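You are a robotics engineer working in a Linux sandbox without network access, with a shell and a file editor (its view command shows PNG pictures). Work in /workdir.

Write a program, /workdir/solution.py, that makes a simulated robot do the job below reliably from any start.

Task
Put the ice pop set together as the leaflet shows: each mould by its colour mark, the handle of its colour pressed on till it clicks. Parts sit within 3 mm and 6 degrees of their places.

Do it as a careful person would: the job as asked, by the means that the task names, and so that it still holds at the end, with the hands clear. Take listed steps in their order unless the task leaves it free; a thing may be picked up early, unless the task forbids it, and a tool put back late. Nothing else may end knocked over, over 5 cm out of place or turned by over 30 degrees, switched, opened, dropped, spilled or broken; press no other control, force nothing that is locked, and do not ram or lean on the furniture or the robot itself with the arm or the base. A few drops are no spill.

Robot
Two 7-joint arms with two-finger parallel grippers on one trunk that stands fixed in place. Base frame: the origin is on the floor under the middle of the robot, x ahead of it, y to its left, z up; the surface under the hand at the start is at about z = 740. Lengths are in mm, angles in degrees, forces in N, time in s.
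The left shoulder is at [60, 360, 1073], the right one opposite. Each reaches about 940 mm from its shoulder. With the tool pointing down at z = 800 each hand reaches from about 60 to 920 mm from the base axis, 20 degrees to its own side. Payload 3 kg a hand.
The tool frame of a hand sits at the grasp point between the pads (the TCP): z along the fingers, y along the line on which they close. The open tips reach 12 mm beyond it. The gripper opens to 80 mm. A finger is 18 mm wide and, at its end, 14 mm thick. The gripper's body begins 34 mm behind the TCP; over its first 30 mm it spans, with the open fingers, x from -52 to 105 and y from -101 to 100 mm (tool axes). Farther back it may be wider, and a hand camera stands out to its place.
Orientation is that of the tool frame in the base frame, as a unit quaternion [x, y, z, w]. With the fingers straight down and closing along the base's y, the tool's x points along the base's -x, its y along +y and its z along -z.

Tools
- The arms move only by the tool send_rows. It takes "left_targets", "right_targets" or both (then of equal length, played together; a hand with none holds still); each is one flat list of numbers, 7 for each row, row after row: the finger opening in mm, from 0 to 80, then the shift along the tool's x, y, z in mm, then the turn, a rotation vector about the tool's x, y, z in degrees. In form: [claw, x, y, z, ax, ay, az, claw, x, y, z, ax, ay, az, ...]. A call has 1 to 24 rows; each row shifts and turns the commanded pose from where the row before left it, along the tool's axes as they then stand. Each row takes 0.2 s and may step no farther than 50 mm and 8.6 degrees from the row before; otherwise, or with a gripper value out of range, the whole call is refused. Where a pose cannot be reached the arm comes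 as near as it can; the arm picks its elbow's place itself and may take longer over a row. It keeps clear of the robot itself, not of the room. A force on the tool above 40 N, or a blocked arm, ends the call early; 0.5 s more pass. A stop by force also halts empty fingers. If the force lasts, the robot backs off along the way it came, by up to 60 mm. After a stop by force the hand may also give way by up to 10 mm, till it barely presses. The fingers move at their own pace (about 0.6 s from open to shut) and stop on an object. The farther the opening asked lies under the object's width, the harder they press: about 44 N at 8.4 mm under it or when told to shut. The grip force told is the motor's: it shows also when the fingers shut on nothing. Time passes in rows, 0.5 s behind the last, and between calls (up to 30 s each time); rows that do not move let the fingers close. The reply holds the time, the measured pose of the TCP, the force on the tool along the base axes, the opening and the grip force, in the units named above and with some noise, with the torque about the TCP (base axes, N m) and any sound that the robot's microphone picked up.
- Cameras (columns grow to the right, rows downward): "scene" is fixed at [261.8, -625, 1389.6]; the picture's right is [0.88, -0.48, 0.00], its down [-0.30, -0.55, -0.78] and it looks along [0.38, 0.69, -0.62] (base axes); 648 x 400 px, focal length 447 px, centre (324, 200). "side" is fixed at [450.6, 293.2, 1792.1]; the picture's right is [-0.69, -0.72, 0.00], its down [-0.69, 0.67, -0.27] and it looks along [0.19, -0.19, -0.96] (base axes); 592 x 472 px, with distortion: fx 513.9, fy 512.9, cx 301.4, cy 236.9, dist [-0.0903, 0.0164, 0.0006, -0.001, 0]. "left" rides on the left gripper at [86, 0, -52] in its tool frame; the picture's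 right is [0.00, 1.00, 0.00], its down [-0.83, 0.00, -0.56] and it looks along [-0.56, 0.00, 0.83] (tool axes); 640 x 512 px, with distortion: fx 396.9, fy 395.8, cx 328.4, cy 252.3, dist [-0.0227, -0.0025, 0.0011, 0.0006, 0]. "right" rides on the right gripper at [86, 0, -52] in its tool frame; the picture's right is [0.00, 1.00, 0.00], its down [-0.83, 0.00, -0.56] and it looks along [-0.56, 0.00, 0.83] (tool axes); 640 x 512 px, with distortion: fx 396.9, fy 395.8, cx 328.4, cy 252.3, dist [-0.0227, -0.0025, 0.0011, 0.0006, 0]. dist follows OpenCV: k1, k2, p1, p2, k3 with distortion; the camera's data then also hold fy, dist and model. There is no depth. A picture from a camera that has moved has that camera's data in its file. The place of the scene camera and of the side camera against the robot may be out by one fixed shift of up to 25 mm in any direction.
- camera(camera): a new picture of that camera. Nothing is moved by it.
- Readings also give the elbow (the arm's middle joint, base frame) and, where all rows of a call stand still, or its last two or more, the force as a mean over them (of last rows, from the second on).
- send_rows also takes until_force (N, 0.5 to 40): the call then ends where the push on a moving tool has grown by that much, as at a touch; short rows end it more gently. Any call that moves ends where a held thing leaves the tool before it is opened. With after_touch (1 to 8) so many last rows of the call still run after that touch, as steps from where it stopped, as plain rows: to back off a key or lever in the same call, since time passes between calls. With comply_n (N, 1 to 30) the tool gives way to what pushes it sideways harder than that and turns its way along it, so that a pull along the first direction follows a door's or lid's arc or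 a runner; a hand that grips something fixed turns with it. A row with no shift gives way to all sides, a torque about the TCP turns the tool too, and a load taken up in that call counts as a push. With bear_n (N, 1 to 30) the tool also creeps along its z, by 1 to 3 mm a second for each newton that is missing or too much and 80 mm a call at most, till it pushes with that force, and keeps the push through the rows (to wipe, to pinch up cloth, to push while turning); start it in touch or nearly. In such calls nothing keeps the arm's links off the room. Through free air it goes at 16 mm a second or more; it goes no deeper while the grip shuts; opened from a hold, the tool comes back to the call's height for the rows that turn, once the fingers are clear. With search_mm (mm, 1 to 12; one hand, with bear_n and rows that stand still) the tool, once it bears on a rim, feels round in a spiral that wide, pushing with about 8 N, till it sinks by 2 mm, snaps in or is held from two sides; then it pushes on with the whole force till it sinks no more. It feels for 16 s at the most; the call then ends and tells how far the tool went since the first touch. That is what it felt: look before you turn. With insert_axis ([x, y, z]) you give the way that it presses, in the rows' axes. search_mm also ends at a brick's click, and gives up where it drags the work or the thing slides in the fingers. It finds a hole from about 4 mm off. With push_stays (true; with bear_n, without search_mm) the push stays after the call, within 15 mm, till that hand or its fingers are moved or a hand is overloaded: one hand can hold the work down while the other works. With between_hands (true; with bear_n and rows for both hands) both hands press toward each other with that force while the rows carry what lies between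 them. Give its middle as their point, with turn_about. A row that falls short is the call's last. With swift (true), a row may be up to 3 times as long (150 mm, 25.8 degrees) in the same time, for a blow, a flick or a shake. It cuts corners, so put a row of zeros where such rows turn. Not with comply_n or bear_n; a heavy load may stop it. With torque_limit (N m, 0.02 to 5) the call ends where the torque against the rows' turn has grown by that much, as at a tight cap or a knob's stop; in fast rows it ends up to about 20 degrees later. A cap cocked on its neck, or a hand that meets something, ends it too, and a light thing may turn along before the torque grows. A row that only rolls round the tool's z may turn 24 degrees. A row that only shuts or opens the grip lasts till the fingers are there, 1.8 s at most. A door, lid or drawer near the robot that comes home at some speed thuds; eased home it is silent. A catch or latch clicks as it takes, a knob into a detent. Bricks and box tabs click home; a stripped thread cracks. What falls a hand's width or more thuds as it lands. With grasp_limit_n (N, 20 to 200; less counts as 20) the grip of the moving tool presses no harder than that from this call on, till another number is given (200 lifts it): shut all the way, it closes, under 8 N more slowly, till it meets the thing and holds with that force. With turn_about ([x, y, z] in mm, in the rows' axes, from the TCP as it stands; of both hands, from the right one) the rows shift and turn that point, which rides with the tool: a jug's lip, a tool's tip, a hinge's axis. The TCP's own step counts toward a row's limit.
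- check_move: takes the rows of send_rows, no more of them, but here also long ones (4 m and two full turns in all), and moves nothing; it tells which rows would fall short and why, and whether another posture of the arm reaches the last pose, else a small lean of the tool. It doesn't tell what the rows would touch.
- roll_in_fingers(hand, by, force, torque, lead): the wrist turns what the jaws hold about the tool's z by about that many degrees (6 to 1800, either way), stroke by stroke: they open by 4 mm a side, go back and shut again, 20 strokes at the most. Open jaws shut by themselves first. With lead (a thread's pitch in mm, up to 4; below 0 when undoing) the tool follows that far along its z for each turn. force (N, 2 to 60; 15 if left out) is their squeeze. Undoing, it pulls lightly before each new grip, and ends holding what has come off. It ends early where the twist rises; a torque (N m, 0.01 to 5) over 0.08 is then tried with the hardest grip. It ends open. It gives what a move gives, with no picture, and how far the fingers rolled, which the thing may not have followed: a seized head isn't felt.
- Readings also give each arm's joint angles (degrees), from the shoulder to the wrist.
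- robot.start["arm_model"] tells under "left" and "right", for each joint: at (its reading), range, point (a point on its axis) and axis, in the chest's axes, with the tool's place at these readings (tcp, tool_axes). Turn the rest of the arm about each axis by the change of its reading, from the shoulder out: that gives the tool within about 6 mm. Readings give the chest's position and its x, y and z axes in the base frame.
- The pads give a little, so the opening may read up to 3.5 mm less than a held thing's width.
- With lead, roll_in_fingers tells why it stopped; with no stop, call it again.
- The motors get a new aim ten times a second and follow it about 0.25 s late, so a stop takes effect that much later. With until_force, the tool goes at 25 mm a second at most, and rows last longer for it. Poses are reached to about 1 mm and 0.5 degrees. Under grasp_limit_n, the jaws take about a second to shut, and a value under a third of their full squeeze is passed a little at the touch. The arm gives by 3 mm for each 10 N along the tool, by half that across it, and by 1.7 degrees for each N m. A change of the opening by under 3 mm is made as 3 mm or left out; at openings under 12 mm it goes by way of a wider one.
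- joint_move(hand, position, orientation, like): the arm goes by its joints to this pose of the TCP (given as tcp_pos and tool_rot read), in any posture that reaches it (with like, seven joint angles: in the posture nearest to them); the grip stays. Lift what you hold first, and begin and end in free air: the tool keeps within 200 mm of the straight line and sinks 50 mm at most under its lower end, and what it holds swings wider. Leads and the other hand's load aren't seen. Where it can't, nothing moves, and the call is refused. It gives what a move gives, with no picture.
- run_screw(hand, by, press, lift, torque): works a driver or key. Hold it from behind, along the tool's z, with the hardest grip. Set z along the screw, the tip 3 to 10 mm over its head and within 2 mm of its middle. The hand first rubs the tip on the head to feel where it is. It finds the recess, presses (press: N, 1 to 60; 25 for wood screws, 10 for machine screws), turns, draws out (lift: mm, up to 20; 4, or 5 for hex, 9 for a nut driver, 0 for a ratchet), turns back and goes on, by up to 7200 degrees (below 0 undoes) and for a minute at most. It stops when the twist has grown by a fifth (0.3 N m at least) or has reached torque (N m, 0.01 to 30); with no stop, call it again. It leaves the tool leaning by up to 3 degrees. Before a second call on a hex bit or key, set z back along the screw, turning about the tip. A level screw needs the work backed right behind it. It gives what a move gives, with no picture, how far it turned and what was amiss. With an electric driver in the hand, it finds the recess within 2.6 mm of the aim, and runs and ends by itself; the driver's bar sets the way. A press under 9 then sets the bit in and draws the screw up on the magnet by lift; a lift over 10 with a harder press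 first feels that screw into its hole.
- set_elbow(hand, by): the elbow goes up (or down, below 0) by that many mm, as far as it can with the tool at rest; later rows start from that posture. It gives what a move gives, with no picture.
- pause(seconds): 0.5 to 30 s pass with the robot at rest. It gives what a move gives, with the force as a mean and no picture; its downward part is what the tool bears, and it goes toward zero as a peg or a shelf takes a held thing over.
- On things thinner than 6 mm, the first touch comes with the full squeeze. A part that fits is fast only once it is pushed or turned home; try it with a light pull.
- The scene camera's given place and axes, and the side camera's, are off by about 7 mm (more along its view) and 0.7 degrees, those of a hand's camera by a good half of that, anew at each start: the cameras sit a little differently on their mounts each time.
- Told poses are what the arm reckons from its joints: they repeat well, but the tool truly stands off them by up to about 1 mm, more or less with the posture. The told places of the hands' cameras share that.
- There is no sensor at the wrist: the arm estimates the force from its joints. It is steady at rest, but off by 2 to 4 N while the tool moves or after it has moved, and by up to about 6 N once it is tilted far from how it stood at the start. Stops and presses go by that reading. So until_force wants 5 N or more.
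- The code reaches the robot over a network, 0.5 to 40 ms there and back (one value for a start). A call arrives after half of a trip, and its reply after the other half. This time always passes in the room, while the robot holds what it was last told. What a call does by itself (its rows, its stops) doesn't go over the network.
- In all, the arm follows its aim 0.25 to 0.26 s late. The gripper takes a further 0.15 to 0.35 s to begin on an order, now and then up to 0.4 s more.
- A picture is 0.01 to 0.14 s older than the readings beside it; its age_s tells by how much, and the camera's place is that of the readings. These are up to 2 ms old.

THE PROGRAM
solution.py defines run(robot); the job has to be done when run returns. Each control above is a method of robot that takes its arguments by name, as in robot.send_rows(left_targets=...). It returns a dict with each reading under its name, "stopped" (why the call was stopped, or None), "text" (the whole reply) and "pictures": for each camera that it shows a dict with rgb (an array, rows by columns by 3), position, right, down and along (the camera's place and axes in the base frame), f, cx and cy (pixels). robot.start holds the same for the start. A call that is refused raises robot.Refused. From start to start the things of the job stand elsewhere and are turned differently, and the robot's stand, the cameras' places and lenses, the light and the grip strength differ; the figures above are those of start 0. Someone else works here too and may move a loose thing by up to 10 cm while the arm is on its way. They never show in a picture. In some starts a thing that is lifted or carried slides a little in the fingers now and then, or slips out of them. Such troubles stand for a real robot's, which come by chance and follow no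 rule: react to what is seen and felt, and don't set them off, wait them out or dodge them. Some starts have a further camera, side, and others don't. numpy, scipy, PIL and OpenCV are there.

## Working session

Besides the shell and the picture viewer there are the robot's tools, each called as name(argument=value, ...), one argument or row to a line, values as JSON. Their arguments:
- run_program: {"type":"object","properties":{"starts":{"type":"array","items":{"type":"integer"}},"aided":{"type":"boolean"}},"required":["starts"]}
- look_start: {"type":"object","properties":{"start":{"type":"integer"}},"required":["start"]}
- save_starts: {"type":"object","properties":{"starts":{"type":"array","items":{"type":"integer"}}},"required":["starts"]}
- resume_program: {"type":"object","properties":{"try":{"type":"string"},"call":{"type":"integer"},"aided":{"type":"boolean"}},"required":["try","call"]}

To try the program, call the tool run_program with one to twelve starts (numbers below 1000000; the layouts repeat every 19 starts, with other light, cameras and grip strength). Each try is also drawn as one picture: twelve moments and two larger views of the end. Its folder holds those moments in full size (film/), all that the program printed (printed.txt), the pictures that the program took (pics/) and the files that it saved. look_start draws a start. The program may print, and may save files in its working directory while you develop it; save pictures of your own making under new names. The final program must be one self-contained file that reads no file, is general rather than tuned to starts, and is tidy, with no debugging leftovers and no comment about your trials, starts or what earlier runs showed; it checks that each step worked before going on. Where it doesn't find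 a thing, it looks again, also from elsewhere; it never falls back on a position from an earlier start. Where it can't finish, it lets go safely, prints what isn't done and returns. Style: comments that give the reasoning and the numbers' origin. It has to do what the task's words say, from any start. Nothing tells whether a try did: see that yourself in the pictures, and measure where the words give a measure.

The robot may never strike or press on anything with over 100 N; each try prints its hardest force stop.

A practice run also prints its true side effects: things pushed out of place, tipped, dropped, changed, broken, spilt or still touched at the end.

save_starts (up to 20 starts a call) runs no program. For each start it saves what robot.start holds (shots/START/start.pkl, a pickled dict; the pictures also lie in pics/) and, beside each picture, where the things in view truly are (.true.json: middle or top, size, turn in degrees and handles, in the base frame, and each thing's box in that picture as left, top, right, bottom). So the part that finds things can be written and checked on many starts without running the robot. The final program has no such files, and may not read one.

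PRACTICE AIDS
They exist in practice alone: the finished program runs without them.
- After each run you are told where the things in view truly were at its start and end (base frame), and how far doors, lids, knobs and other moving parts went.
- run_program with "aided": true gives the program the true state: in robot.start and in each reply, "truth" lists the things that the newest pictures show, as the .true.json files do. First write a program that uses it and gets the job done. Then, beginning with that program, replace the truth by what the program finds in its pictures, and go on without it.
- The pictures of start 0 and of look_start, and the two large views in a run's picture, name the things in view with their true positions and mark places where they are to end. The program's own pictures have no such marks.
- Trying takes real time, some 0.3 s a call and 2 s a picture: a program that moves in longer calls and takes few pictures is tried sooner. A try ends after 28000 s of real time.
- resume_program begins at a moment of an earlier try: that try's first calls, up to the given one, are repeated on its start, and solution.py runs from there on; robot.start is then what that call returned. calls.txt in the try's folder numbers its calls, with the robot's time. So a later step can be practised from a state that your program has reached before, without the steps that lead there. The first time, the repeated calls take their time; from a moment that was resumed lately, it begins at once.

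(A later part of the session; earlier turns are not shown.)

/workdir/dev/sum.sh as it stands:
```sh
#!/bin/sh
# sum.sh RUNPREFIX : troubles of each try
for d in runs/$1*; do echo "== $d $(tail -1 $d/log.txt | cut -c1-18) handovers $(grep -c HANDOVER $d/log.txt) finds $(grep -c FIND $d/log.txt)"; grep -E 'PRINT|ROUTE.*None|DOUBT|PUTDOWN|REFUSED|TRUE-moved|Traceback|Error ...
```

run_program(
  starts=[133,134,135,136,137,138,139,140,141,142,143,144],
)

```text
start 133: the program ran to its end; ended at 888 s after 521 calls; force stops 0; side effects: none; picture: runs/013_start133/film.png
truly, at the start (base frame, mm): ice pop stand middle [696.0, 73.0, 775.0], turned 73.0 degrees; red ice pop mould middle [623.0, 376.0, 758.0], turned -79.0 degrees; orange ice pop mould middle [720.0, 476.0, 758.0], turned -79.0 degrees; yellow ice pop mould middle [637.0, 298.0, 758.0], turned -79.0 degrees; green ice pop mould middle [749.0, 318.0, 758.0], turned -79.0 degrees; blue ice pop mould middle [608.0, 455.0, 758.0], turned -79.0 degrees; purple ice pop mould middle [735.0, 397.0, 758.0], turned -79.0 degrees; red ice pop handle middle [713.0, -292.0, 803.0], turned -90.0 degrees; orange ice pop handle middle [598.0, -345.0, 759.0], turned -107.0 degrees; yellow ice pop handle middle [713.0, -132.0, 803.0], turned -90.0 degrees; green ice pop handle middle [643.0, -212.0, 803.0], turned -90.0 degrees; blue ice pop handle middle [713.0, -212.0, 803.0], turned -90.0 degrees; purple ice pop handle middle [609.0, -125.0, 763.0], turned -159.0 degrees; handle drainer middle [678.0, -212.0, 773.0], turned -90.0 degrees; mould tray middle [679.0, 387.0, 747.0], turned -79.0 degrees
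truly, at the end (base frame, mm): ice pop stand middle [696.0, 73.0, 775.0], turned 73.0 degrees; red ice pop mould middle [647.0, 12.0, 793.0], turned 73.0 degrees; orange ice pop mould middle [669.0, 82.0, 793.0], turned 73.0 degrees; yellow ice pop mould middle [690.0, 151.0, 793.0], turned 73.0 degrees; green ice pop mould middle [702.0, -4.0, 793.0], turned 74.0 degrees; blue ice pop mould middle [724.0, 65.0, 793.0], turned 72.0 degrees; purple ice pop mould middle [746.0, 134.0, 793.0], turned 73.0 degrees; red ice pop handle middle [647.0, 12.0, 829.0], turned -107.0 degrees; orange ice pop handle middle [669.0, 82.0, 829.0], turned 73.0 degrees; yellow ice pop handle middle [690.0, 151.0, 829.0], turned -107.0 degrees; green ice pop handle middle [702.0, -4.0, 829.0], turned -107.0 degrees; blue ice pop handle middle [724.0, 65.0, 829.0], turned -107.0 degrees; purple ice pop handle middle [746.0, 134.0, 829.0], turned 73.0 degrees; mould tray middle [679.0, 387.0, 747.0], turned -79.0 degrees; handle drainer middle [678.0, -212.0, 773.0], turned -90.0 degrees
All moulds are in and all handles clicked on.

start 134: the program ran to its end; ended at 844 s after 497 calls; force stops 0; side effects: none; picture: runs/013_start134/film.png
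truly, at the start (base frame, mm): ice pop stand middle [666.0, 49.0, 775.0], turned -179.0 degrees; red ice pop mould middle [605.0, 358.0, 758.0], turned -99.0 degrees; orange ice pop mould middle [730.0, 419.0, 758.0], turned -99.0 degrees; yellow ice pop mould middle [592.0, 279.0, 758.0], turned -99.0 degrees; green ice pop mould middle [705.0, 261.0, 758.0], turned -99.0 degrees; blue ice pop mould middle [617.0, 437.0, 758.0], turned -99.0 degrees; purple ice pop mould middle [717.0, 340.0, 758.0], turned -99.0 degrees; red ice pop handle middle [727.0, -285.0, 803.0], turned -85.0 degrees; orange ice pop handle middle [608.0, -336.0, 762.0], turned -129.0 degrees; yellow ice pop handle middle [713.0, -126.0, 803.0], turned -85.0 degrees; green ice pop handle middle [650.0, -212.0, 803.0], turned -85.0 degrees; blue ice pop handle middle [720.0, -205.0, 803.0], turned -85.0 degrees; purple ice pop handle middle [590.0, -101.0, 759.0], turned -139.0 degrees; handle drainer middle [685.0, -208.0, 773.0], turned -85.0 degrees; mould tray middle [661.0, 349.0, 747.0], turned -99.0 degrees
truly, at the end (base frame, mm): ice pop stand middle [666.0, 49.0, 775.0], turned -179.0 degrees; red ice pop mould middle [739.0, 21.0, 793.0], turned 1.0 degrees; orange ice pop mould middle [667.0, 20.0, 793.0], turned 1.0 degrees; yellow ice pop mould middle [594.0, 18.0, 793.0], turned 1.0 degrees; green ice pop mould middle [738.0, 78.0, 793.0], turned 1.0 degrees; blue ice pop mould middle [666.0, 78.0, 793.0], turned 1.0 degrees; purple ice pop mould middle [593.0, 76.0, 793.0], turned 1.0 degrees; red ice pop handle middle [739.0, 21.0, 829.0], turned -179.0 degrees; orange ice pop handle middle [667.0, 20.0, 829.0], turned -179.0 degrees; yellow ice pop handle middle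 [594.0, 18.0, 829.0], turned -179.0 degrees; green ice pop handle middle [738.0, 78.0, 829.0], turned -179.0 degrees; blue ice pop handle middle [666.0, 78.0, 829.0], turned 1.0 degrees; purple ice pop handle middle [593.0, 76.0, 829.0], turned -180.0 degrees; mould tray middle [661.0, 349.0, 747.0], turned -99.0 degrees; handle drainer middle [686.0, -209.0, 773.0], turned -85.0 degrees
All moulds are in and all handles clicked on.

start 135: the program ran to its end; ended at 882 s after 529 calls; force stops 0; side effects: none; picture: runs/013_start135/film.png
truly, at the start (base frame, mm): ice pop stand middle [639.0, 99.0, 775.0], turned -177.0 degrees; red ice pop mould middle [638.0, 368.0, 758.0], turned -70.0 degrees; orange ice pop mould middle [719.0, 482.0, 758.0], turned -70.0 degrees; yellow ice pop mould middle [665.0, 293.0, 758.0], turned -70.0 degrees; green ice pop mould middle [772.0, 331.0, 758.0], turned -70.0 degrees; blue ice pop mould middle [611.0, 444.0, 758.0], turned -70.0 degrees; purple ice pop mould middle [745.0, 406.0, 758.0], turned -70.0 degrees; red ice pop handle middle [704.0, -314.0, 803.0], turned -99.0 degrees; orange ice pop handle middle [635.0, -303.0, 803.0], turned -99.0 degrees; yellow ice pop handle middle [730.0, -156.0, 803.0], turned -99.0 degrees; green ice pop handle middle [578.0, -260.0, 759.0], turned -38.0 degrees; blue ice pop handle middle [717.0, -235.0, 803.0], turned -99.0 degrees; purple ice pop handle middle [614.0, -149.0, 763.0], turned -151.0 degrees; handle drainer middle [682.0, -230.0, 773.0], turned -99.0 degrees; mould tray middle [691.0, 387.0, 747.0], turned -70.0 degrees
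truly, at the end (base frame, mm): ice pop stand middle [639.0, 99.0, 775.0], turned -177.0 degrees; red ice pop mould middle [713.0, 74.0, 793.0], turned 3.0 degrees; orange ice pop mould middle [641.0, 69.0, 793.0], turned 3.0 degrees; yellow ice pop mould middle [569.0, 65.0, 793.0], turned -177.0 degrees; green ice pop mould middle [709.0, 131.0, 793.0], turned 3.0 degrees; blue ice pop mould middle [637.0, 127.0, 793.0], turned 4.0 degrees; purple ice pop mould middle [565.0, 123.0, 793.0], turned 3.0 degrees; red ice pop handle middle [713.0, 74.0, 829.0], turned -176.0 degrees; orange ice pop handle middle [641.0, 69.0, 829.0], turned -177.0 degrees; yellow ice pop handle middle [569.0, 65.0, 829.0], turned -177.0 degrees; green ice pop handle middle [709.0, 131.0, 829.0], turned 3.0 degrees; blue ice pop handle middle [637.0, 127.0, 829.0], turned -177.0 degrees; purple ice pop handle middle [565.0, 123.0, 829.0], turned 4.0 degrees; mould tray middle [691.0, 387.0, 747.0], turned -70.0 degrees; handle drainer middle [682.0, -230.0, 773.0], turned -99.0 degrees
All moulds are in and all handles clicked on.

start 136: the program ran to its end; ended at 911 s after 526 calls; force stops 0; side effects: none; picture: runs/013_start136/film.png
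truly, at the start (base frame, mm): ice pop stand middle [663.0, 93.0, 775.0], turned 166.0 degrees; red ice pop mould middle [571.0, 421.0, 758.0], turned -82.0 degrees; orange ice pop mould middle [673.0, 515.0, 758.0], turned -82.0 degrees; yellow ice pop mould middle [582.0, 341.0, 758.0], turned -82.0 degrees; green ice pop mould middle [695.0, 357.0, 758.0], turned -82.0 degrees; blue ice pop mould middle [560.0, 500.0, 758.0], turned -82.0 degrees; purple ice pop mould middle [684.0, 436.0, 758.0], turned -82.0 degrees; red ice pop handle middle [735.0, -359.0, 759.0], turned 111.0 degrees; orange ice pop handle middle [648.0, -294.0, 803.0], turned -87.0 degrees; yellow ice pop handle middle [711.0, -131.0, 803.0], turned -87.0 degrees; green ice pop handle middle [581.0, -245.0, 759.0], turned -56.0 degrees; blue ice pop handle middle [714.0, -211.0, 803.0], turned -87.0 degrees; purple ice pop handle middle [583.0, -97.0, 762.0], turned 124.0 degrees; handle drainer middle [679.0, -212.0, 773.0], turned -87.0 degrees; mould tray middle [627.0, 428.0, 747.0], turned -82.0 degrees; pop leaflet middle [970.0, -1.0, 873.0], turned -90.0 degrees
truly, at the end (base frame, mm): ice pop stand middle [665.0, 94.0, 775.0], turned 166.0 degrees; red ice pop mould middle [727.0, 48.0, 793.0], turned -14.0 degrees; orange ice pop mould middle [659.0, 66.0, 793.0], turned -14.0 degrees; yellow ice pop mould middle [587.0, 83.0, 793.0], turned 166.0 degrees; green ice pop mould middle [741.0, 103.0, 793.0], turned -14.0 degrees; blue ice pop mould middle [672.0, 121.0, 793.0], turned -14.0 degrees; purple ice pop mould middle [602.0, 139.0, 793.0], turned -14.0 degrees; red ice pop handle middle [727.0, 48.0, 829.0], turned 165.0 degrees; orange ice pop handle middle [659.0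, 66.0, 829.0], turned -14.0 degrees; yellow ice pop handle middle [587.0, 83.0, 829.0], turned -14.0 degrees; green ice pop handle middle [741.0, 103.0, 829.0], turned -14.0 degrees; blue ice pop handle middle [672.0, 121.0, 829.0], turned -14.0 degrees; purple ice pop handle middle [602.0, 139.0, 829.0], turned -14.0 degrees; mould tray middle [627.0, 428.0, 747.0], turned -82.0 degrees; handle drainer middle [679.0, -212.0, 773.0], turned -87.0 degrees
All moulds are in and all handles clicked on.

start 137: the program ran to its end; ended at 931 s after 546 calls; force stops 0; side effects: none; picture: runs/013_start137/film.png
truly, at the start (base frame, mm): ice pop stand middle [701.0, 111.0, 775.0], turned 66.0 degrees; red ice pop mould middle [661.0, 418.0, 758.0], turned -101.0 degrees; orange ice pop mould middle [788.0, 475.0, 758.0], turned -101.0 degrees; yellow ice pop mould middle [646.0, 340.0, 758.0], turned -101.0 degrees; green ice pop mould middle [758.0, 318.0, 758.0], turned -101.0 degrees; blue ice pop mould middle [676.0, 497.0, 758.0], turned -101.0 degrees; purple ice pop mould middle [773.0, 397.0, 758.0], turned -101.0 degrees; red ice pop handle middle [736.0, -328.0, 759.0], turned 93.0 degrees; orange ice pop handle middle [673.0, -255.0, 764.0], turned 165.0 degrees; yellow ice pop handle middle [811.0, -109.0, 803.0], turned -101.0 degrees; green ice pop handle middle [728.0, -175.0, 803.0], turned -101.0 degrees; blue ice pop handle middle [796.0, -188.0, 803.0], turned -101.0 degrees; purple ice pop handle middle [667.0, -152.0, 762.0], turned -3.0 degrees; handle drainer middle [762.0, -181.0, 773.0], turned -101.0 degrees; mould tray middle [716.0, 408.0, 747.0], turned -101.0 degrees
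truly, at the end (base frame, mm): ice pop stand middle [701.0, 111.0, 775.0], turned 66.0 degrees; red ice pop mould middle [646.0, 57.0, 793.0], turned -114.0 degrees; orange ice pop mould middle [675.0, 123.0, 793.0], turned -114.0 degrees; yellow ice pop mould middle [705.0, 187.0, 793.0], turned 66.0 degrees; green ice pop mould middle [697.0, 33.0, 793.0], turned 66.0 degrees; blue ice pop mould middle [728.0, 98.0, 793.0], turned 66.0 degrees; purple ice pop mould middle [758.0, 164.0, 793.0], turned 66.0 degrees; red ice pop handle middle [646.0, 57.0, 829.0], turned 66.0 degrees; orange ice pop handle middle [675.0, 123.0, 829.0], turned 65.0 degrees; yellow ice pop handle middle [705.0, 187.0, 829.0], turned -114.0 degrees; green ice pop handle middle [697.0, 33.0, 829.0], turned -114.0 degrees; blue ice pop handle middle [728.0, 98.0, 829.0], turned -115.0 degrees; purple ice pop handle middle [758.0, 164.0, 829.0], turned -115.0 degrees; mould tray middle [716.0, 408.0, 747.0], turned -101.0 degrees
All moulds are in and all handles clicked on.

start 138: the program ran to its end; ended at 884 s after 526 calls; force stops 0; side effects: none; picture: runs/013_start138/film.png
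truly, at the start (base frame, mm): ice pop stand middle [709.0, 100.0, 775.0], turned -151.0 degrees; red ice pop mould middle [629.0, 369.0, 758.0], turned -93.0 degrees; orange ice pop mould middle [748.0, 442.0, 758.0], turned -93.0 degrees; yellow ice pop mould middle [625.0, 289.0, 758.0], turned -93.0 degrees; green ice pop mould middle [738.0, 283.0, 758.0], turned -93.0 degrees; blue ice pop mould middle [634.0, 449.0, 758.0], turned -93.0 degrees; purple ice pop mould middle [743.0, 362.0, 758.0], turned -93.0 degrees; red ice pop handle middle [723.0, -360.0, 762.0], turned -113.0 degrees; orange ice pop handle middle [648.0, -269.0, 759.0], turned -125.0 degrees; yellow ice pop handle middle [787.0, -139.0, 803.0], turned -96.0 degrees; green ice pop handle middle [709.0, -211.0, 803.0], turned -96.0 degrees; blue ice pop handle middle [778.0, -219.0, 803.0], turned -96.0 degrees; purple ice pop handle middle [668.0, -135.0, 759.0], turned -112.0 degrees; handle drainer middle [744.0, -215.0, 773.0], turned -96.0 degrees; mould tray middle [686.0, 366.0, 747.0], turned -93.0 degrees; pop leaflet middle [984.0, -8.0, 873.0], turned -95.0 degrees
truly, at the end (base frame, mm): ice pop stand middle [710.0, 100.0, 775.0], turned -151.0 degrees; red ice pop mould middle [786.0, 110.0, 793.0], turned 29.0 degrees; orange ice pop mould middle [723.0, 74.0, 793.0], turned 29.0 degrees; yellow ice pop mould middle [660.0, 39.0, 793.0], turned 29.0 degrees; green ice pop mould middle [758.0, 159.0, 793.0], turned 29.0 degrees; blue ice pop mould middle [695.0, 125.0, 793.0], turned 29.0 degrees; purple ice pop mould middle [632.0, 91.0, 793.0], turned 30.0 degrees; red ice pop handle middle [786.0, 110.0, 829.0], turned -151.0 degrees; orange ice pop handle middle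 [723.0, 74.0, 829.0], turned 29.0 degrees; yellow ice pop handle middle [660.0, 39.0, 829.0], turned -151.0 degrees; green ice pop handle middle [758.0, 159.0, 829.0], turned 29.0 degrees; blue ice pop handle middle [695.0, 125.0, 829.0], turned -151.0 degrees; purple ice pop handle middle [632.0, 91.0, 829.0], turned -151.0 degrees; mould tray middle [686.0, 366.0, 747.0], turned -93.0 degrees
All moulds are in and all handles clicked on.

start 139: the program ran to its end; ended at 855 s after 507 calls; force stops 0; side effects: none; picture: runs/013_start139/film.png
truly, at the start (base frame, mm): ice pop stand middle [691.0, 131.0, 775.0], turned 24.0 degrees; red ice pop mould middle [637.0, 406.0, 758.0], turned -96.0 degrees; orange ice pop mould middle [759.0, 474.0, 758.0], turned -96.0 degrees; yellow ice pop mould middle [629.0, 327.0, 758.0], turned -96.0 degrees; green ice pop mould middle [742.0, 314.0, 758.0], turned -96.0 degrees; blue ice pop mould middle [646.0, 486.0, 758.0], turned -96.0 degrees; purple ice pop mould middle [751.0, 394.0, 758.0], turned -96.0 degrees; red ice pop handle middle [811.0, -385.0, 769.0], turned -74.0 degrees; orange ice pop handle middle [633.0, -259.0, 761.0], turned 45.0 degrees; yellow ice pop handle middle [768.0, -138.0, 803.0], turned -91.0 degrees; green ice pop handle middle [696.0, -216.0, 803.0], turned -91.0 degrees; blue ice pop handle middle [766.0, -218.0, 803.0], turned -91.0 degrees; purple ice pop handle middle [651.0, -85.0, 759.0], turned -81.0 degrees; mould tray middle [694.0, 400.0, 747.0], turned -96.0 degrees; handle drainer middle [731.0, -217.0, 773.0], turned -91.0 degrees
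truly, at the end (base frame, mm): ice pop stand middle [692.0, 131.0, 775.0], turned 24.0 degrees; red ice pop mould middle [614.0, 127.0, 793.0], turned 24.0 degrees; orange ice pop mould middle [680.0, 157.0, 793.0], turned 24.0 degrees; yellow ice pop mould middle [745.0, 187.0, 793.0], turned 25.0 degrees; green ice pop mould middle [639.0, 75.0, 793.0], turned 25.0 degrees; blue ice pop mould middle [704.0, 104.0, 793.0], turned 24.0 degrees; purple ice pop mould middle [769.0, 135.0, 793.0], turned 24.0 degrees; red ice pop handle middle [614.0, 127.0, 829.0], turned 24.0 degrees; orange ice pop handle middle [680.0, 157.0, 829.0], turned 24.0 degrees; yellow ice pop handle middle [745.0, 187.0, 829.0], turned -154.0 degrees; green ice pop handle middle [639.0, 75.0, 829.0], turned -156.0 degrees; blue ice pop handle middle [704.0, 104.0, 829.0], turned -156.0 degrees; purple ice pop handle middle [769.0, 135.0, 829.0], turned 25.0 degrees; mould tray middle [694.0, 400.0, 747.0], turned -96.0 degrees; handle drainer middle [731.0, -217.0, 773.0], turned -91.0 degrees
All moulds are in and all handles clicked on.

start 140: the program ran to its end; ended at 896 s after 530 calls; force stops 0; side effects: none; picture: runs/013_start140/film.png
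truly, at the start (base frame, mm): ice pop stand middle [636.0, 66.0, 775.0], turned 141.0 degrees; red ice pop mould middle [580.0, 354.0, 758.0], turned -82.0 degrees; orange ice pop mould middle [681.0, 449.0, 758.0], turned -82.0 degrees; yellow ice pop mould middle [591.0, 274.0, 758.0], turned -82.0 degrees; green ice pop mould middle [704.0, 290.0, 758.0], turned -82.0 degrees; blue ice pop mould middle [568.0, 433.0, 758.0], turned -82.0 degrees; purple ice pop mould middle [692.0, 370.0, 758.0], turned -82.0 degrees; red ice pop handle middle [732.0, -403.0, 762.0], turned -64.0 degrees; orange ice pop handle middle [615.0, -403.0, 762.0], turned -85.0 degrees; yellow ice pop handle middle [698.0, -136.0, 802.0], turned 67.0 degrees; green ice pop handle middle [581.0, -264.0, 762.0], turned -172.0 degrees; blue ice pop handle middle [713.0, -262.0, 803.0], turned -90.0 degrees; purple ice pop handle middle [643.0, -182.0, 803.0], turned -90.0 degrees; handle drainer middle [678.0, -262.0, 773.0], turned -90.0 degrees; mould tray middle [636.0, 361.0, 747.0], turned -82.0 degrees
truly, at the end (base frame, mm): ice pop stand middle [637.0, 66.0, 775.0], turned 141.0 degrees; red ice pop mould middle [674.0, -1.0, 793.0], turned -39.0 degrees; orange ice pop mould middle [617.0, 44.0, 793.0], turned 141.0 degrees; yellow ice pop mould middle [562.0, 89.0, 793.0], turned -39.0 degrees; green ice pop mould middle [710.0, 43.0, 793.0], turned 141.0 degrees; blue ice pop mould middle [654.0, 89.0, 793.0], turned -39.0 degrees; purple ice pop mould middle [599.0, 134.0, 793.0], turned -40.0 degrees; red ice pop handle middle [674.0, -1.0, 829.0], turned 141.0 degrees; orange ice pop handle middle [617.0, 44.0, 829.0], turned -39.0 degrees; yellow ice pop handle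 middle [562.0, 89.0, 829.0], turned 141.0 degrees; green ice pop handle middle [710.0, 43.0, 829.0], turned 141.0 degrees; blue ice pop handle middle [654.0, 89.0, 829.0], turned -39.0 degrees; purple ice pop handle middle [599.0, 134.0, 829.0], turned -40.0 degrees; mould tray middle [636.0, 361.0, 747.0], turned -82.0 degrees; handle drainer middle [678.0, -262.0, 773.0], turned -90.0 degrees
All moulds are in and all handles clicked on.

start 141: the program ran to its end; ended at 918 s after 524 calls; force stops 0; side effects: none; picture: runs/013_start141/film.png
truly, at the start (base frame, mm): ice pop stand middle [678.0, 137.0, 775.0], turned -137.0 degrees; red ice pop mould middle [599.0, 454.0, 758.0], turned -74.0 degrees; orange ice pop mould middle [686.0, 563.0, 758.0], turned -74.0 degrees; yellow ice pop mould middle [621.0, 377.0, 758.0], turned -74.0 degrees; green ice pop mould middle [731.0, 409.0, 758.0], turned -74.0 degrees; blue ice pop mould middle [576.0, 531.0, 758.0], turned -74.0 degrees; purple ice pop mould middle [708.0, 486.0, 758.0], turned -74.0 degrees; red ice pop handle middle [731.0, -331.0, 759.0], turned 91.0 degrees; orange ice pop handle middle [601.0, -313.0, 759.0], turned -123.0 degrees; yellow ice pop handle middle [740.0, -104.0, 803.0], turned -92.0 degrees; green ice pop handle middle [668.0, -182.0, 803.0], turned -92.0 degrees; blue ice pop handle middle [738.0, -184.0, 803.0], turned -92.0 degrees; purple ice pop handle middle [625.0, -103.0, 764.0], turned 98.0 degrees; handle drainer middle [703.0, -183.0, 773.0], turned -92.0 degrees; mould tray middle [653.0, 470.0, 747.0], turned -74.0 degrees
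truly, at the end (base frame, mm): ice pop stand middle [679.0, 137.0, 775.0], turned -137.0 degrees; red ice pop mould middle [751.0, 165.0, 793.0], turned 43.0 degrees; orange ice pop mould middle [698.0, 115.0, 793.0], turned 43.0 degrees; yellow ice pop mould middle [645.0, 68.0, 793.0], turned 42.0 degrees; green ice pop mould middle [712.0, 208.0, 793.0], turned 43.0 degrees; blue ice pop mould middle [659.0, 160.0, 793.0], turned 43.0 degrees; purple ice pop mould middle [606.0, 111.0, 793.0], turned 42.0 degrees; red ice pop handle middle [751.0, 165.0, 829.0], turned 43.0 degrees; orange ice pop handle middle [698.0, 115.0, 829.0], turned -137.0 degrees; yellow ice pop handle middle [645.0, 68.0, 829.0], turned -137.0 degrees; green ice pop handle middle [712.0, 208.0, 829.0], turned -137.0 degrees; blue ice pop handle middle [659.0, 160.0, 829.0], turned -137.0 degrees; purple ice pop handle middle [606.0, 111.0, 829.0], turned -137.0 degrees; mould tray middle [653.0, 470.0, 747.0], turned -74.0 degrees; handle drainer middle [703.0, -183.0, 773.0], turned -92.0 degrees
All moulds are in and all handles clicked on.

start 142: the program ran to its end; ended at 807 s after 470 calls; force stops 0; side effects: none; picture: runs/013_start142/film.png
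truly, at the start (base frame, mm): ice pop stand middle [631.0, 106.0, 775.0], turned -155.0 degrees; red ice pop mould middle [658.0, 415.0, 758.0], turned -95.0 degrees; orange ice pop mould middle [778.0, 484.0, 758.0], turned -95.0 degrees; yellow ice pop mould middle [650.0, 335.0, 758.0], turned -95.0 degrees; green ice pop mould middle [764.0, 325.0, 758.0], turned -95.0 degrees; blue ice pop mould middle [665.0, 495.0, 758.0], turned -95.0 degrees; purple ice pop mould middle [771.0, 405.0, 758.0], turned -95.0 degrees; red ice pop handle middle [725.0, -312.0, 803.0], turned -93.0 degrees; orange ice pop handle middle [667.0, -352.0, 803.0], turned -112.0 degrees; yellow ice pop handle middle [732.0, -152.0, 803.0], turned -93.0 degrees; green ice pop handle middle [598.0, -286.0, 758.0], turned 100.0 degrees; blue ice pop handle middle [729.0, -232.0, 803.0], turned -93.0 degrees; purple ice pop handle middle [603.0, -110.0, 762.0], turned 175.0 degrees; handle drainer middle [694.0, -230.0, 773.0], turned -93.0 degrees; mould tray middle [714.0, 410.0, 747.0], turned -95.0 degrees; pop leaflet middle [908.0, 21.0, 873.0], turned -86.0 degrees
truly, at the end (base frame, mm): ice pop stand middle [631.0, 107.0, 775.0], turned -155.0 degrees; red ice pop mould middle [708.0, 110.0, 793.0], turned 25.0 degrees; orange ice pop mould middle [642.0, 81.0, 793.0], turned 25.0 degrees; yellow ice pop mould middle [577.0, 51.0, 793.0], turned 25.0 degrees; green ice pop mould middle [684.0, 163.0, 793.0], turned 25.0 degrees; blue ice pop mould middle [618.0, 134.0, 793.0], turned 24.0 degrees; purple ice pop mould middle [553.0, 103.0, 793.0], turned 25.0 degrees; red ice pop handle middle [708.0, 110.0, 829.0], turned -155.0 degrees; orange ice pop handle middle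 [642.0, 81.0, 829.0], turned -156.0 degrees; yellow ice pop handle middle [577.0, 51.0, 829.0], turned -156.0 degrees; green ice pop handle middle [684.0, 163.0, 829.0], turned -156.0 degrees; blue ice pop handle middle [618.0, 134.0, 829.0], turned -155.0 degrees; purple ice pop handle middle [553.0, 103.0, 829.0], turned 25.0 degrees; mould tray middle [714.0, 410.0, 747.0], turned -95.0 degrees; handle drainer middle [694.0, -230.0, 773.0], turned -92.0 degrees
All moulds are in and all handles clicked on.

start 143: the program ran to its end; ended at 844 s after 493 calls; force stops 0; side effects: none; picture: runs/013_start143/film.png
truly, at the start (base frame, mm): ice pop stand middle [662.0, 85.0, 775.0], turned -166.0 degrees; red ice pop mould middle [599.0, 397.0, 758.0], turned -90.0 degrees; orange ice pop mould middle [713.0, 478.0, 758.0], turned -90.0 degrees; yellow ice pop mould middle [600.0, 317.0, 758.0], turned -90.0 degrees; green ice pop mould middle [714.0, 318.0, 758.0], turned -90.0 degrees; blue ice pop mould middle [599.0, 477.0, 758.0], turned -90.0 degrees; purple ice pop mould middle [713.0, 398.0, 758.0], turned -90.0 degrees; red ice pop handle middle [745.0, -308.0, 803.0], turned -79.0 degrees; orange ice pop handle middle [717.0, -387.0, 759.0], turned -88.0 degrees; yellow ice pop handle middle [713.0, -151.0, 803.0], turned -79.0 degrees; green ice pop handle middle [621.0, -252.0, 759.0], turned -81.0 degrees; blue ice pop handle middle [729.0, -230.0, 803.0], turned -79.0 degrees; purple ice pop handle middle [598.0, -162.0, 759.0], turned -76.0 degrees; handle drainer middle [694.0, -237.0, 773.0], turned -79.0 degrees; mould tray middle [656.0, 398.0, 747.0], turned -90.0 degrees
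truly, at the end (base frame, mm): ice pop stand middle [662.0, 86.0, 775.0], turned -166.0 degrees; red ice pop mould middle [739.0, 76.0, 793.0], turned 13.0 degrees; orange ice pop mould middle [669.0, 58.0, 793.0], turned 14.0 degrees; yellow ice pop mould middle [599.0, 41.0, 793.0], turned 14.0 degrees; green ice pop mould middle [724.0, 132.0, 793.0], turned 14.0 degrees; blue ice pop mould middle [655.0, 114.0, 793.0], turned 15.0 degrees; purple ice pop mould middle [585.0, 97.0, 793.0], turned 14.0 degrees; red ice pop handle middle [739.0, 76.0, 829.0], turned -166.0 degrees; orange ice pop handle middle [669.0, 58.0, 829.0], turned -166.0 degrees; yellow ice pop handle middle [599.0, 41.0, 829.0], turned 14.0 degrees; green ice pop handle middle [724.0, 132.0, 829.0], turned 14.0 degrees; blue ice pop handle middle [655.0, 114.0, 829.0], turned 14.0 degrees; purple ice pop handle middle [585.0, 97.0, 829.0], turned 14.0 degrees; mould tray middle [656.0, 398.0, 747.0], turned -90.0 degrees; handle drainer middle [694.0, -237.0, 773.0], turned -78.0 degrees
All moulds are in and all handles clicked on.

start 144: the program ran to its end; ended at 886 s after 529 calls; force stops 0; side effects: none; picture: runs/013_start144/film.png
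truly, at the start (base frame, mm): ice pop stand middle [695.0, 101.0, 775.0], turned 168.0 degrees; red ice pop mould middle [592.0, 397.0, 758.0], turned -99.0 degrees; orange ice pop mould middle [717.0, 458.0, 758.0], turned -99.0 degrees; yellow ice pop mould middle [579.0, 318.0, 758.0], turned -99.0 degrees; green ice pop mould middle [692.0, 300.0, 758.0], turned -99.0 degrees; blue ice pop mould middle [605.0, 476.0, 758.0], turned -99.0 degrees; purple ice pop mould middle [705.0, 379.0, 758.0], turned -99.0 degrees; red ice pop handle middle [721.0, -278.0, 803.0], turned -99.0 degrees; orange ice pop handle middle [633.0, -331.0, 759.0], turned 50.0 degrees; yellow ice pop handle middle [747.0, -120.0, 803.0], turned -99.0 degrees; green ice pop handle middle [607.0, -179.0, 762.0], turned -38.0 degrees; blue ice pop handle middle [734.0, -199.0, 803.0], turned -99.0 degrees; purple ice pop handle middle [678.0, -108.0, 803.0], turned -99.0 degrees; handle drainer middle [699.0, -193.0, 773.0], turned -99.0 degrees; mould tray middle [648.0, 388.0, 747.0], turned -99.0 degrees
truly, at the end (base frame, mm): ice pop stand middle [697.0, 102.0, 775.0], turned 168.0 degrees; red ice pop mould middle [762.0, 58.0, 793.0], turned -12.0 degrees; orange ice pop mould middle [691.0, 72.0, 793.0], turned -12.0 degrees; yellow ice pop mould middle [620.0, 89.0, 793.0], turned -12.0 degrees; green ice pop mould middle [772.0, 115.0, 793.0], turned -12.0 degrees; blue ice pop mould middle [703.0, 130.0, 793.0], turned -12.0 degrees; purple ice pop mould middle [633.0, 144.0, 793.0], turned -12.0 degrees; red ice pop handle middle [762.0, 58.0, 829.0], turned -12.0 degrees; orange ice pop handle middle [691.0, 72.0, 829.0], turned 168.0 degrees; yellow ice pop handle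 middle [620.0, 89.0, 829.0], turned 168.0 degrees; green ice pop handle middle [772.0, 115.0, 829.0], turned -12.0 degrees; blue ice pop handle middle [703.0, 130.0, 829.0], turned -12.0 degrees; purple ice pop handle middle [633.0, 144.0, 829.0], turned -12.0 degrees; mould tray middle [648.0, 388.0, 747.0], turned -99.0 degrees; handle drainer middle [699.0, -193.0, 773.0], turned -99.0 degrees
All moulds are in and all handles clicked on.
```

```bash
cd /workdir; sh dev/sum.sh 013; grep -h -E ' enter ' runs/013*/log.txt | sed 's/.*enter//' | sort | uniq -c | sort -k1 -n -r | head -50; grep -h -E ' press ' runs/013*/log.txt | grep -v True
```

```text
== runs/013_start133 [ 521  888.1 1337] handovers 4 finds 0
[ 182]       travel off left [ 2.4  0.3 -4.3 -0.1 -8.9 -0.2  7.6] [ 0.4 -0.1 -0.   0.1 -0.1  0.1]
[ 521] PRINT All moulds are in and all handles clicked on.
== runs/013_start134 [ 497  844.0 1332] handovers 3 finds 0
[ 155]       travel off right [-10.7   0.2  10.6  -0.   -0.8   0.3   0.5] [ 0.1  0.1  0.1 -0.1 -0.1  0.1]
[ 497] PRINT All moulds are in and all handles clicked on.
== runs/013_start135 [ 529  882.4 1364] handovers 5 finds 0
[ 447] the green handle has slid in the right hand.
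[ 529] PRINT All moulds are in and all handles clicked on.
== runs/013_start136 [ 526  911.3 1392] handovers 6 finds 0
[ 459] the left hand missed the green handle.
[ 460] the left arm was stopped: stopped (left hand): the held thing left the tool; the commanded pose is now the measured one.
[ 472] the green handle has slid in the right hand.
[ 526] PRINT All moulds are in and all handles clicked on.
== runs/013_start137 [ 546  931.3 1378] handovers 6 finds 0
[ 546] PRINT All moulds are in and all handles clicked on.
== runs/013_start138 [ 526  883.9 1374] handovers 5 finds 0
[ 335]       travel off left [ 1.3 -0.4 -2.5 -1.7 -8.8 -0.1  8.7] [-0.   0.5  0.1 -0.  -0.2  0.1]
[ 526] PRINT All moulds are in and all handles clicked on.
== runs/013_start139 [ 507  855.2 1271] handovers 4 finds 0
[ 507] PRINT All moulds are in and all handles clicked on.
== runs/013_start140 [ 530  895.9 1315] handovers 4 finds 0
[ 530] PRINT All moulds are in and all handles clicked on.
== runs/013_start141 [ 524  917.8 1379] handovers 5 finds 0
[ 103] the orange mould is not seen clearly in the left hand.
[ 113] the orange mould has slid in the left hand.
[ 524] PRINT All moulds are in and all handles clicked on.
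== runs/013_start142 [ 470  806.8 1273] handovers 2 finds 0
[ 470] PRINT All moulds are in and all handles clicked on.
== runs/013_start143 [ 493  844.4 1299] handovers 3 finds 0
[ 493] PRINT All moulds are in and all handles clicked on.
== runs/013_start144 [ 529  885.8 1324] handovers 4 finds 0
[ 529] PRINT All moulds are in and all handles clicked on.
      8  True calls 4 height 2.0
      7  True calls 4 height 0.8
      6  True calls 4 height 1.8
      6  True calls 4 height 1.7
      6  True calls 4 height 1.5
      6  True calls 4 height 1.4
      5  True calls 4 height 1.1
      4  True calls 4 height 1.9
      4  True calls 4 height 1.2
      3  True calls 4 height 2.3
      3  True calls 4 height 1.3
      3  True calls 4 height 0.9
      2  True calls 4 height 2.4
      2  True calls 4 height 1.6
      2  True calls 4 height 1.0
      2  True calls 4 height 0.7
      1  True calls 8 height 0.7
      1  True calls 4 height 2.6
      1  True calls 4 height 2.1
```

```bash
cd /workdir && awk '{n=substr($0,2,4)+0; if(n>=440 && n<=500) print}' runs/013_start136/log.txt | cut -c1-220; echo; awk '{n=substr($0,2,4)+0; if(n>=85 && n<=135) print}' runs/013_start141/log.txt | cut -c1-220
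```

```text
[ 441  765.1 1216]       photo right
[ 441  765.1 1216]       fit handle views 1 score 0.95 moved 1.3
[ 441  765.1 1216]    way out [-21.7  12.5   5. ] cost 0.4
[ 443  769.4 1219]    grip True opening 10.9 of 12 force 34.1 at [-0.6  0.1 -0.7  0.1 -0.2  0.2] F [ 1.6 -1.5  0.5]
[ 446  773.6 1224]       photo right
[ 446  773.6 1225]       fit handle views 1 score 0.94 moved 0.1
[ 446  773.6 1225]    held right 
[ 446  773.6 1238] HANDOVER green handle to left w8 p[ 0.  0. 37.] lean0 at [ 530. -130.  860.]
[ 454  788.3 1250]       photo right
[ 455  788.3 1251]       photo left
[ 455  788.3 1252]       fit handle views 2 score 0.59 moved 3.3
[ 455  788.3 1253]       fit handle views 2 score 0.88 moved 7.8
[ 455  788.3 1253]    grasp True right change [  -1.    -1.9   14.1 -162.9   -0.    -1. ] 
[ 458  798.0 1260]    .. send_rows ['left_targets'] stopped: stopped in row 8 (left hand): the force on the tool changed by as much as w [] [1.2, 0.0, -2.7] [-0.7, 2.7, 1.4]
[ 459  798.7 1261]    grip False opening 21.1 of 8 force 19.5 at [  0.1   1.3 -15.8   0.    0.2  43.3] F [ 1.3 -0.6 -3.3]
[ 459  798.7 1261] PRINT Trouble: the left hand missed the green handle.
[ 459  798.7 1268] HANDOVER green handle to left w8 p[ 0.  0. 37.] lean0 at [ 460. -130.  860.]
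[ 460  804.5 1273]    .. joint_move left stopped: stopped (left hand): the held thing left the tool; the commanded pose is no [] [19.0, 27.8, 5.3] [2.2, 1.5, -0.1]
[ 460  804.5 1273] PRINT Trouble: the left arm was stopped: stopped (left hand): the held thing left the tool; the commanded pose is now the measured one.
[ 460  804.5 1284] HANDOVER green handle to left w23 p[ 0.  0. 35.] lean0 at [ 460. -130.  860.]
[ 471  821.8 1300]       photo right
[ 472  821.8 1301]       photo left
[ 472  821.8 1303]       fit handle views 2 score 0.27 moved 13.5
[ 472  821.8 1303]       fit handle views 2 score 0.96 moved 4.9
[ 472  821.8 1303]    grasp True right change [ 0.6  5.3 12.  73.3  9.  -5.8] 
[ 472  821.8 1303] PRINT Trouble: the green handle has slid in the right hand.
[ 472  821.8 1308] HANDOVER green handle to left w23 p[ 0.  0. 35.] lean0 at [ 530. -130.  860.]
[ 480  838.2 1322]       photo right
[ 481  838.2 1323]       photo left
[ 481  838.2 1324]       fit handle views 2 score 0.96 moved 4.0
[ 481  838.2 1324]    grasp True right change [ 0.1  2.   0.4 -0.1  2.3 -0.3] 
[ 484  843.1 1329]    grip True opening 22.8 of 23 force 34.2 at [ 0.4 -0.6  0.  -0.2 -0.1  0.1] F [ 0.7 -0.9 -1. ]
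[ 487  845.9 1332]       photo left
[ 487  845.9 1332]       fit handle views 1 score 0.92 moved 0.3
[ 487  845.9 1332]    held left 
[ 487  845.9 1332] PLACE green handle left w23 p[ 0.  0. 35.] lean0 gap 0
[ 494  857.5 1343]    watch (array([ 843.5, -111.5, 1017.9]), [-0.43, 0.83, -0.36], 'along jaws -0.61')
[ 498  865.4 1350]       photo left
[ 499  865.4 1351]       photo right
[ 499  865.4 1352]       stand share 0.87 [-0.1  0.7  0.   0.1 -0.  -0.7] 
[ 499  865.4 1353]       fit handle views 2 score 0.95 moved 1.5
[ 499  865.4 1353]    grasp True left change [0.8 0.  0.5 0.3 0.2 0.4] 

[  88  158.4  352]       photo left
[  88  158.4  352]       fit mould views 1 score 1.00 moved 4.4
[  88  158.4  352]    way out [ 0.  0. 55.] cost 0.1
[  90  162.8  356]    grip True opening 45.9 of 46 force 42.4 at [ 0.3 -0.2 -0.   0.2  0.2  0. ] F [ 0.9  2.4 -0.9]
[  93  166.9  360]       photo left
[  93  166.9  360]       fit mould views 1 score 0.63 moved 0.2
[  93  166.9  361]       fit mould views 1 score 0.67 moved 2.0
[  93  166.9  361]       fit mould views 1 score 0.89 moved 15.9
[  93  166.9  361]    grasp True left change [-55.6   5.3  32.8  90.8  10.5 150.2] 
[  93  166.9  361]    held left 
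[  93  166.9  372] HANDOVER orange mould to right w26 p[ 0.  0. 35.] lean0 at [ 530. -130.  860.]
[ 102  188.0  392]       photo left
[ 103  188.0  394]       photo right
[ 103  188.0  397]       fit mould views 2 score 0.63 moved 4.8
[ 103  188.0  400]       fit mould views 2 score 0.46 moved 13.1
[ 103  188.0  400]    grasp False left change [-0. -0. -0.  0.  0. -0.] 
[ 103  188.0  400] PRINT Trouble: the orange mould is not seen clearly in the left hand.
[ 103  188.0  417] HANDOVER orange mould to right w26 p[ 0.  0. 35.] lean0 at [ 460. -130.  860.]
[ 112  207.6  436]       photo left
[ 113  207.6  437]       photo right
[ 113  207.6  440]       fit mould views 2 score 0.66 moved 3.9
[ 113  207.6  441]       fit mould views 2 score 0.90 moved 15.6
[ 113  207.6  441]    grasp True left change [ -53.6    1.7   30.8  -91.5  -19.8 -151.2] 
[ 113  207.6  441] PRINT Trouble: the orange mould has slid in the left hand.
[ 113  207.6  441] PLACE orange mould left w46 p[-1. 13. 40.] lean60 gap 14
[ 121  221.2  455]    watch (array([582.6, -83.8, 985.1]), [0.46, 0.79, -0.4], 'along jaws -0.88')
[ 124  226.2  460]       photo left
[ 125  226.2  462]       photo right
[ 125  226.2  462]       stand share 0.92 [ 0.1  0.   0.  -0.  -0.1  0.3] 
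[ 125  226.2  462]       fit mould views 2 score 0.94 moved 3.5
[ 125  226.2  462]    grasp True left change [-2.2 -1.8  1.9 -0.3  0.1 -0. ] 
[ 131  237.0  471]       photo left
[ 132  237.0  472]       photo right
[ 132  237.0  472]       fit mould views 2 score 0.99 moved 0.9
[ 132  237.0  472]    rest orange mould [698.6 116.9 793.3] done  off seat [-0.6 -0.2  0.5  0.2  0.1  0.1]
[ 132  237.0  483] PICK red mould left w46 p[ 0. 14. 38.] lean75 skew 0 cost 1.6
```

```bash
cd /workdir && cat dev/s1.py dev/env.py dev/calls.py; OMP_NUM_THREADS=1 python dev/s1.py 013_start136 446 454 455 471 472 481; OMP_NUM_THREADS=1 python dev/calls.py 013_start136 left 455 461
```

```text
exec(open('dev/env.py').read())
S=Snap(sys.argv[1]);ims=[]
for n in map(int,sys.argv[2:]):
    n=min(S.by,key=lambda m:abs(m-n))
    w,v,P=S.get(n);ims.append(show(w,v))
cv2.imwrite('my/s1.png',grid(ims,2 if len(ims)<5 else 3))
import pickle,time,glob,json,sys
exec(''.join(open(f).read() for f in sorted(glob.glob('src/[a-z]_*.py'))))
np.set_printoptions(suppress=True,precision=1,linewidth=180)
def load_survey(f):
    d=pickle.load(open(f,'rb'));cams={s:Camera() for s in('left','right')};V=[]
    for v in d['views']:
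        p=dict(v['pic']);p['rgb']=cv2.imdecode(p['rgb'],1);s=v['cam'];rd=v['read']
        tool=frame(Rotation.from_quat(rd[s+'_tool_rot']).as_matrix().T,rd[s+'_tcp_pos'])
        w=View(p,cams[s],tool@gripper(rd[s+"_gripper_width"])[:6]);w.tag=v['tag'];w.side=s;w.tool=tool;V.append(w)
    return V,cams,{k.replace('ice pop ',''):t for k,t in d['truth'].items()},d['start']
def overlay(view,items,s=1):
    im=cv2.resize(view.rgb[...,::-1],None,fx=s,fy=s,interpolation=cv2.INTER_CUBIC)
    for pcs,T in items:
        for p in pcs:
            if moved(inv(view.pose)@T,p)[:,2].min()<20: continue
            uv=(view.project(moved(T,p))+.5)*s-.5
            cv2.polylines(im,[cv2.convexHull((uv.clip(-3000,3000)*8).astype(np.int32))],True,(255,255,255),1,cv2.LINE_AA,3)
    return im
def bx(B): return [moved(b,CUBE) for b in B]
def grid(ims,cols):
    ims=list(ims)
    while len(ims)%cols: ims.append(np.zeros_like(ims[0]))
    return np.vstack([np.hstack(ims[k:k+cols]) for k in range(0,len(ims),cols)])
def yawof(T): return np.degrees(np.arctan2(T[1,0],T[0,0]))
import os
class Snap:
    def __init__(s,run):
        s.d=pickle.load(open(f'runs/{run}/snap.pkl','rb'))
        s.pics=sorted([f for f in glob.glob(f'runs/{run}/pics/*.png') if not os.path.basename(f).startswith('000')],key=lambda f:int(os.path.basename(f).split('_')[0]))
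        s.by={e['n']:k for k,e in enumerate(s.d)}
        s.err={e['side']:e['error'] for e in s.d}
    def get(s,n):
        k=s.by[n];e=s.d[k];w=World();w.unseen=[]
        for a in('stand','drainer','leaflet','holes','tray'): setattr(w,a,e[a])
        P={str(p):p for p in w.parts}
        for name,T,done in e['parts']: P[name].pose,P[name].done=T,done
        c=Camera();c.error=s.err[e['side']];c.gains=e['gains']
        v=View(dict(e['pic'],rgb=cv2.imread(s.pics[k])[...,::-1].copy()),c,e['robot'],[(P[a],T) for a,T in e['loads']]);v.number=0
        v.tool=e['tool'];v.e=e;v.truth={k.replace('ice pop ',''):t for k,t in e['truth'].items()}
        return w,v,P
def show(w,v,extra=(),s=1,crop=None):
    im=overlay(v,[(p.shape.pieces,T) for p,T in w.places(v)]*(not extra)+list(extra),s)
    cv2.putText(im,str(v.e['n']),(5,20),0,.7,(0,255,255),2)
    return im
import pickle,sys
s,rec=pickle.load(open(f'/workdir/runs/{sys.argv[1]}/rec.pkl','rb'));h=sys.argv[2]
for k in range(int(sys.argv[3]),int(sys.argv[4])+1):
    n,o=rec[k-1]
    if isinstance(o,str) or n=='camera': print(k,n,o if isinstance(o,str) else '');continue
    print(k,n,o['clock'],o[h+'_tcp_pos'],'w',o[h+'_gripper_width'],'g',o[h+'_finger_force'],'F',o[h+'_contact_force'],(o['stopped'] or '')[:70],[l for l in o['text'].splitlines() if 'heard' in l])
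455 camera 
456 send_rows 795.1 [536.5, -83.3, 926.4] w 20.1 g 0.1 F [1.4, -1.0, -1.1]  []
457 send_rows 796.0 [536.6, -83.1, 926.2] w 20.1 g 0.1 F [1.3, -1.2, -0.9]  []
458 send_rows 798.0 [534.5, -98.8, 903.7] w 21.4 g 15.4 F [1.2, 0.0, -2.7] stopped in row 8 (left hand): the force on the tool changed by as much []
459 send_rows 798.7 [534.6, -98.7, 903.7] w 21.1 g 19.5 F [1.3, -0.6, -3.3]  []
460 joint_move 804.5 [602.4, -4.4, 921.4] w 16.7 g 0.7 F [19.0, 27.8, 5.3] stopped (left hand): the held thing left the tool; the commanded pose  []
461 joint_move 810.8 [580.4, 123.2, 960.7] w 20.4 g 0.1 F [1.6, 0.9, -1.3]  []
```

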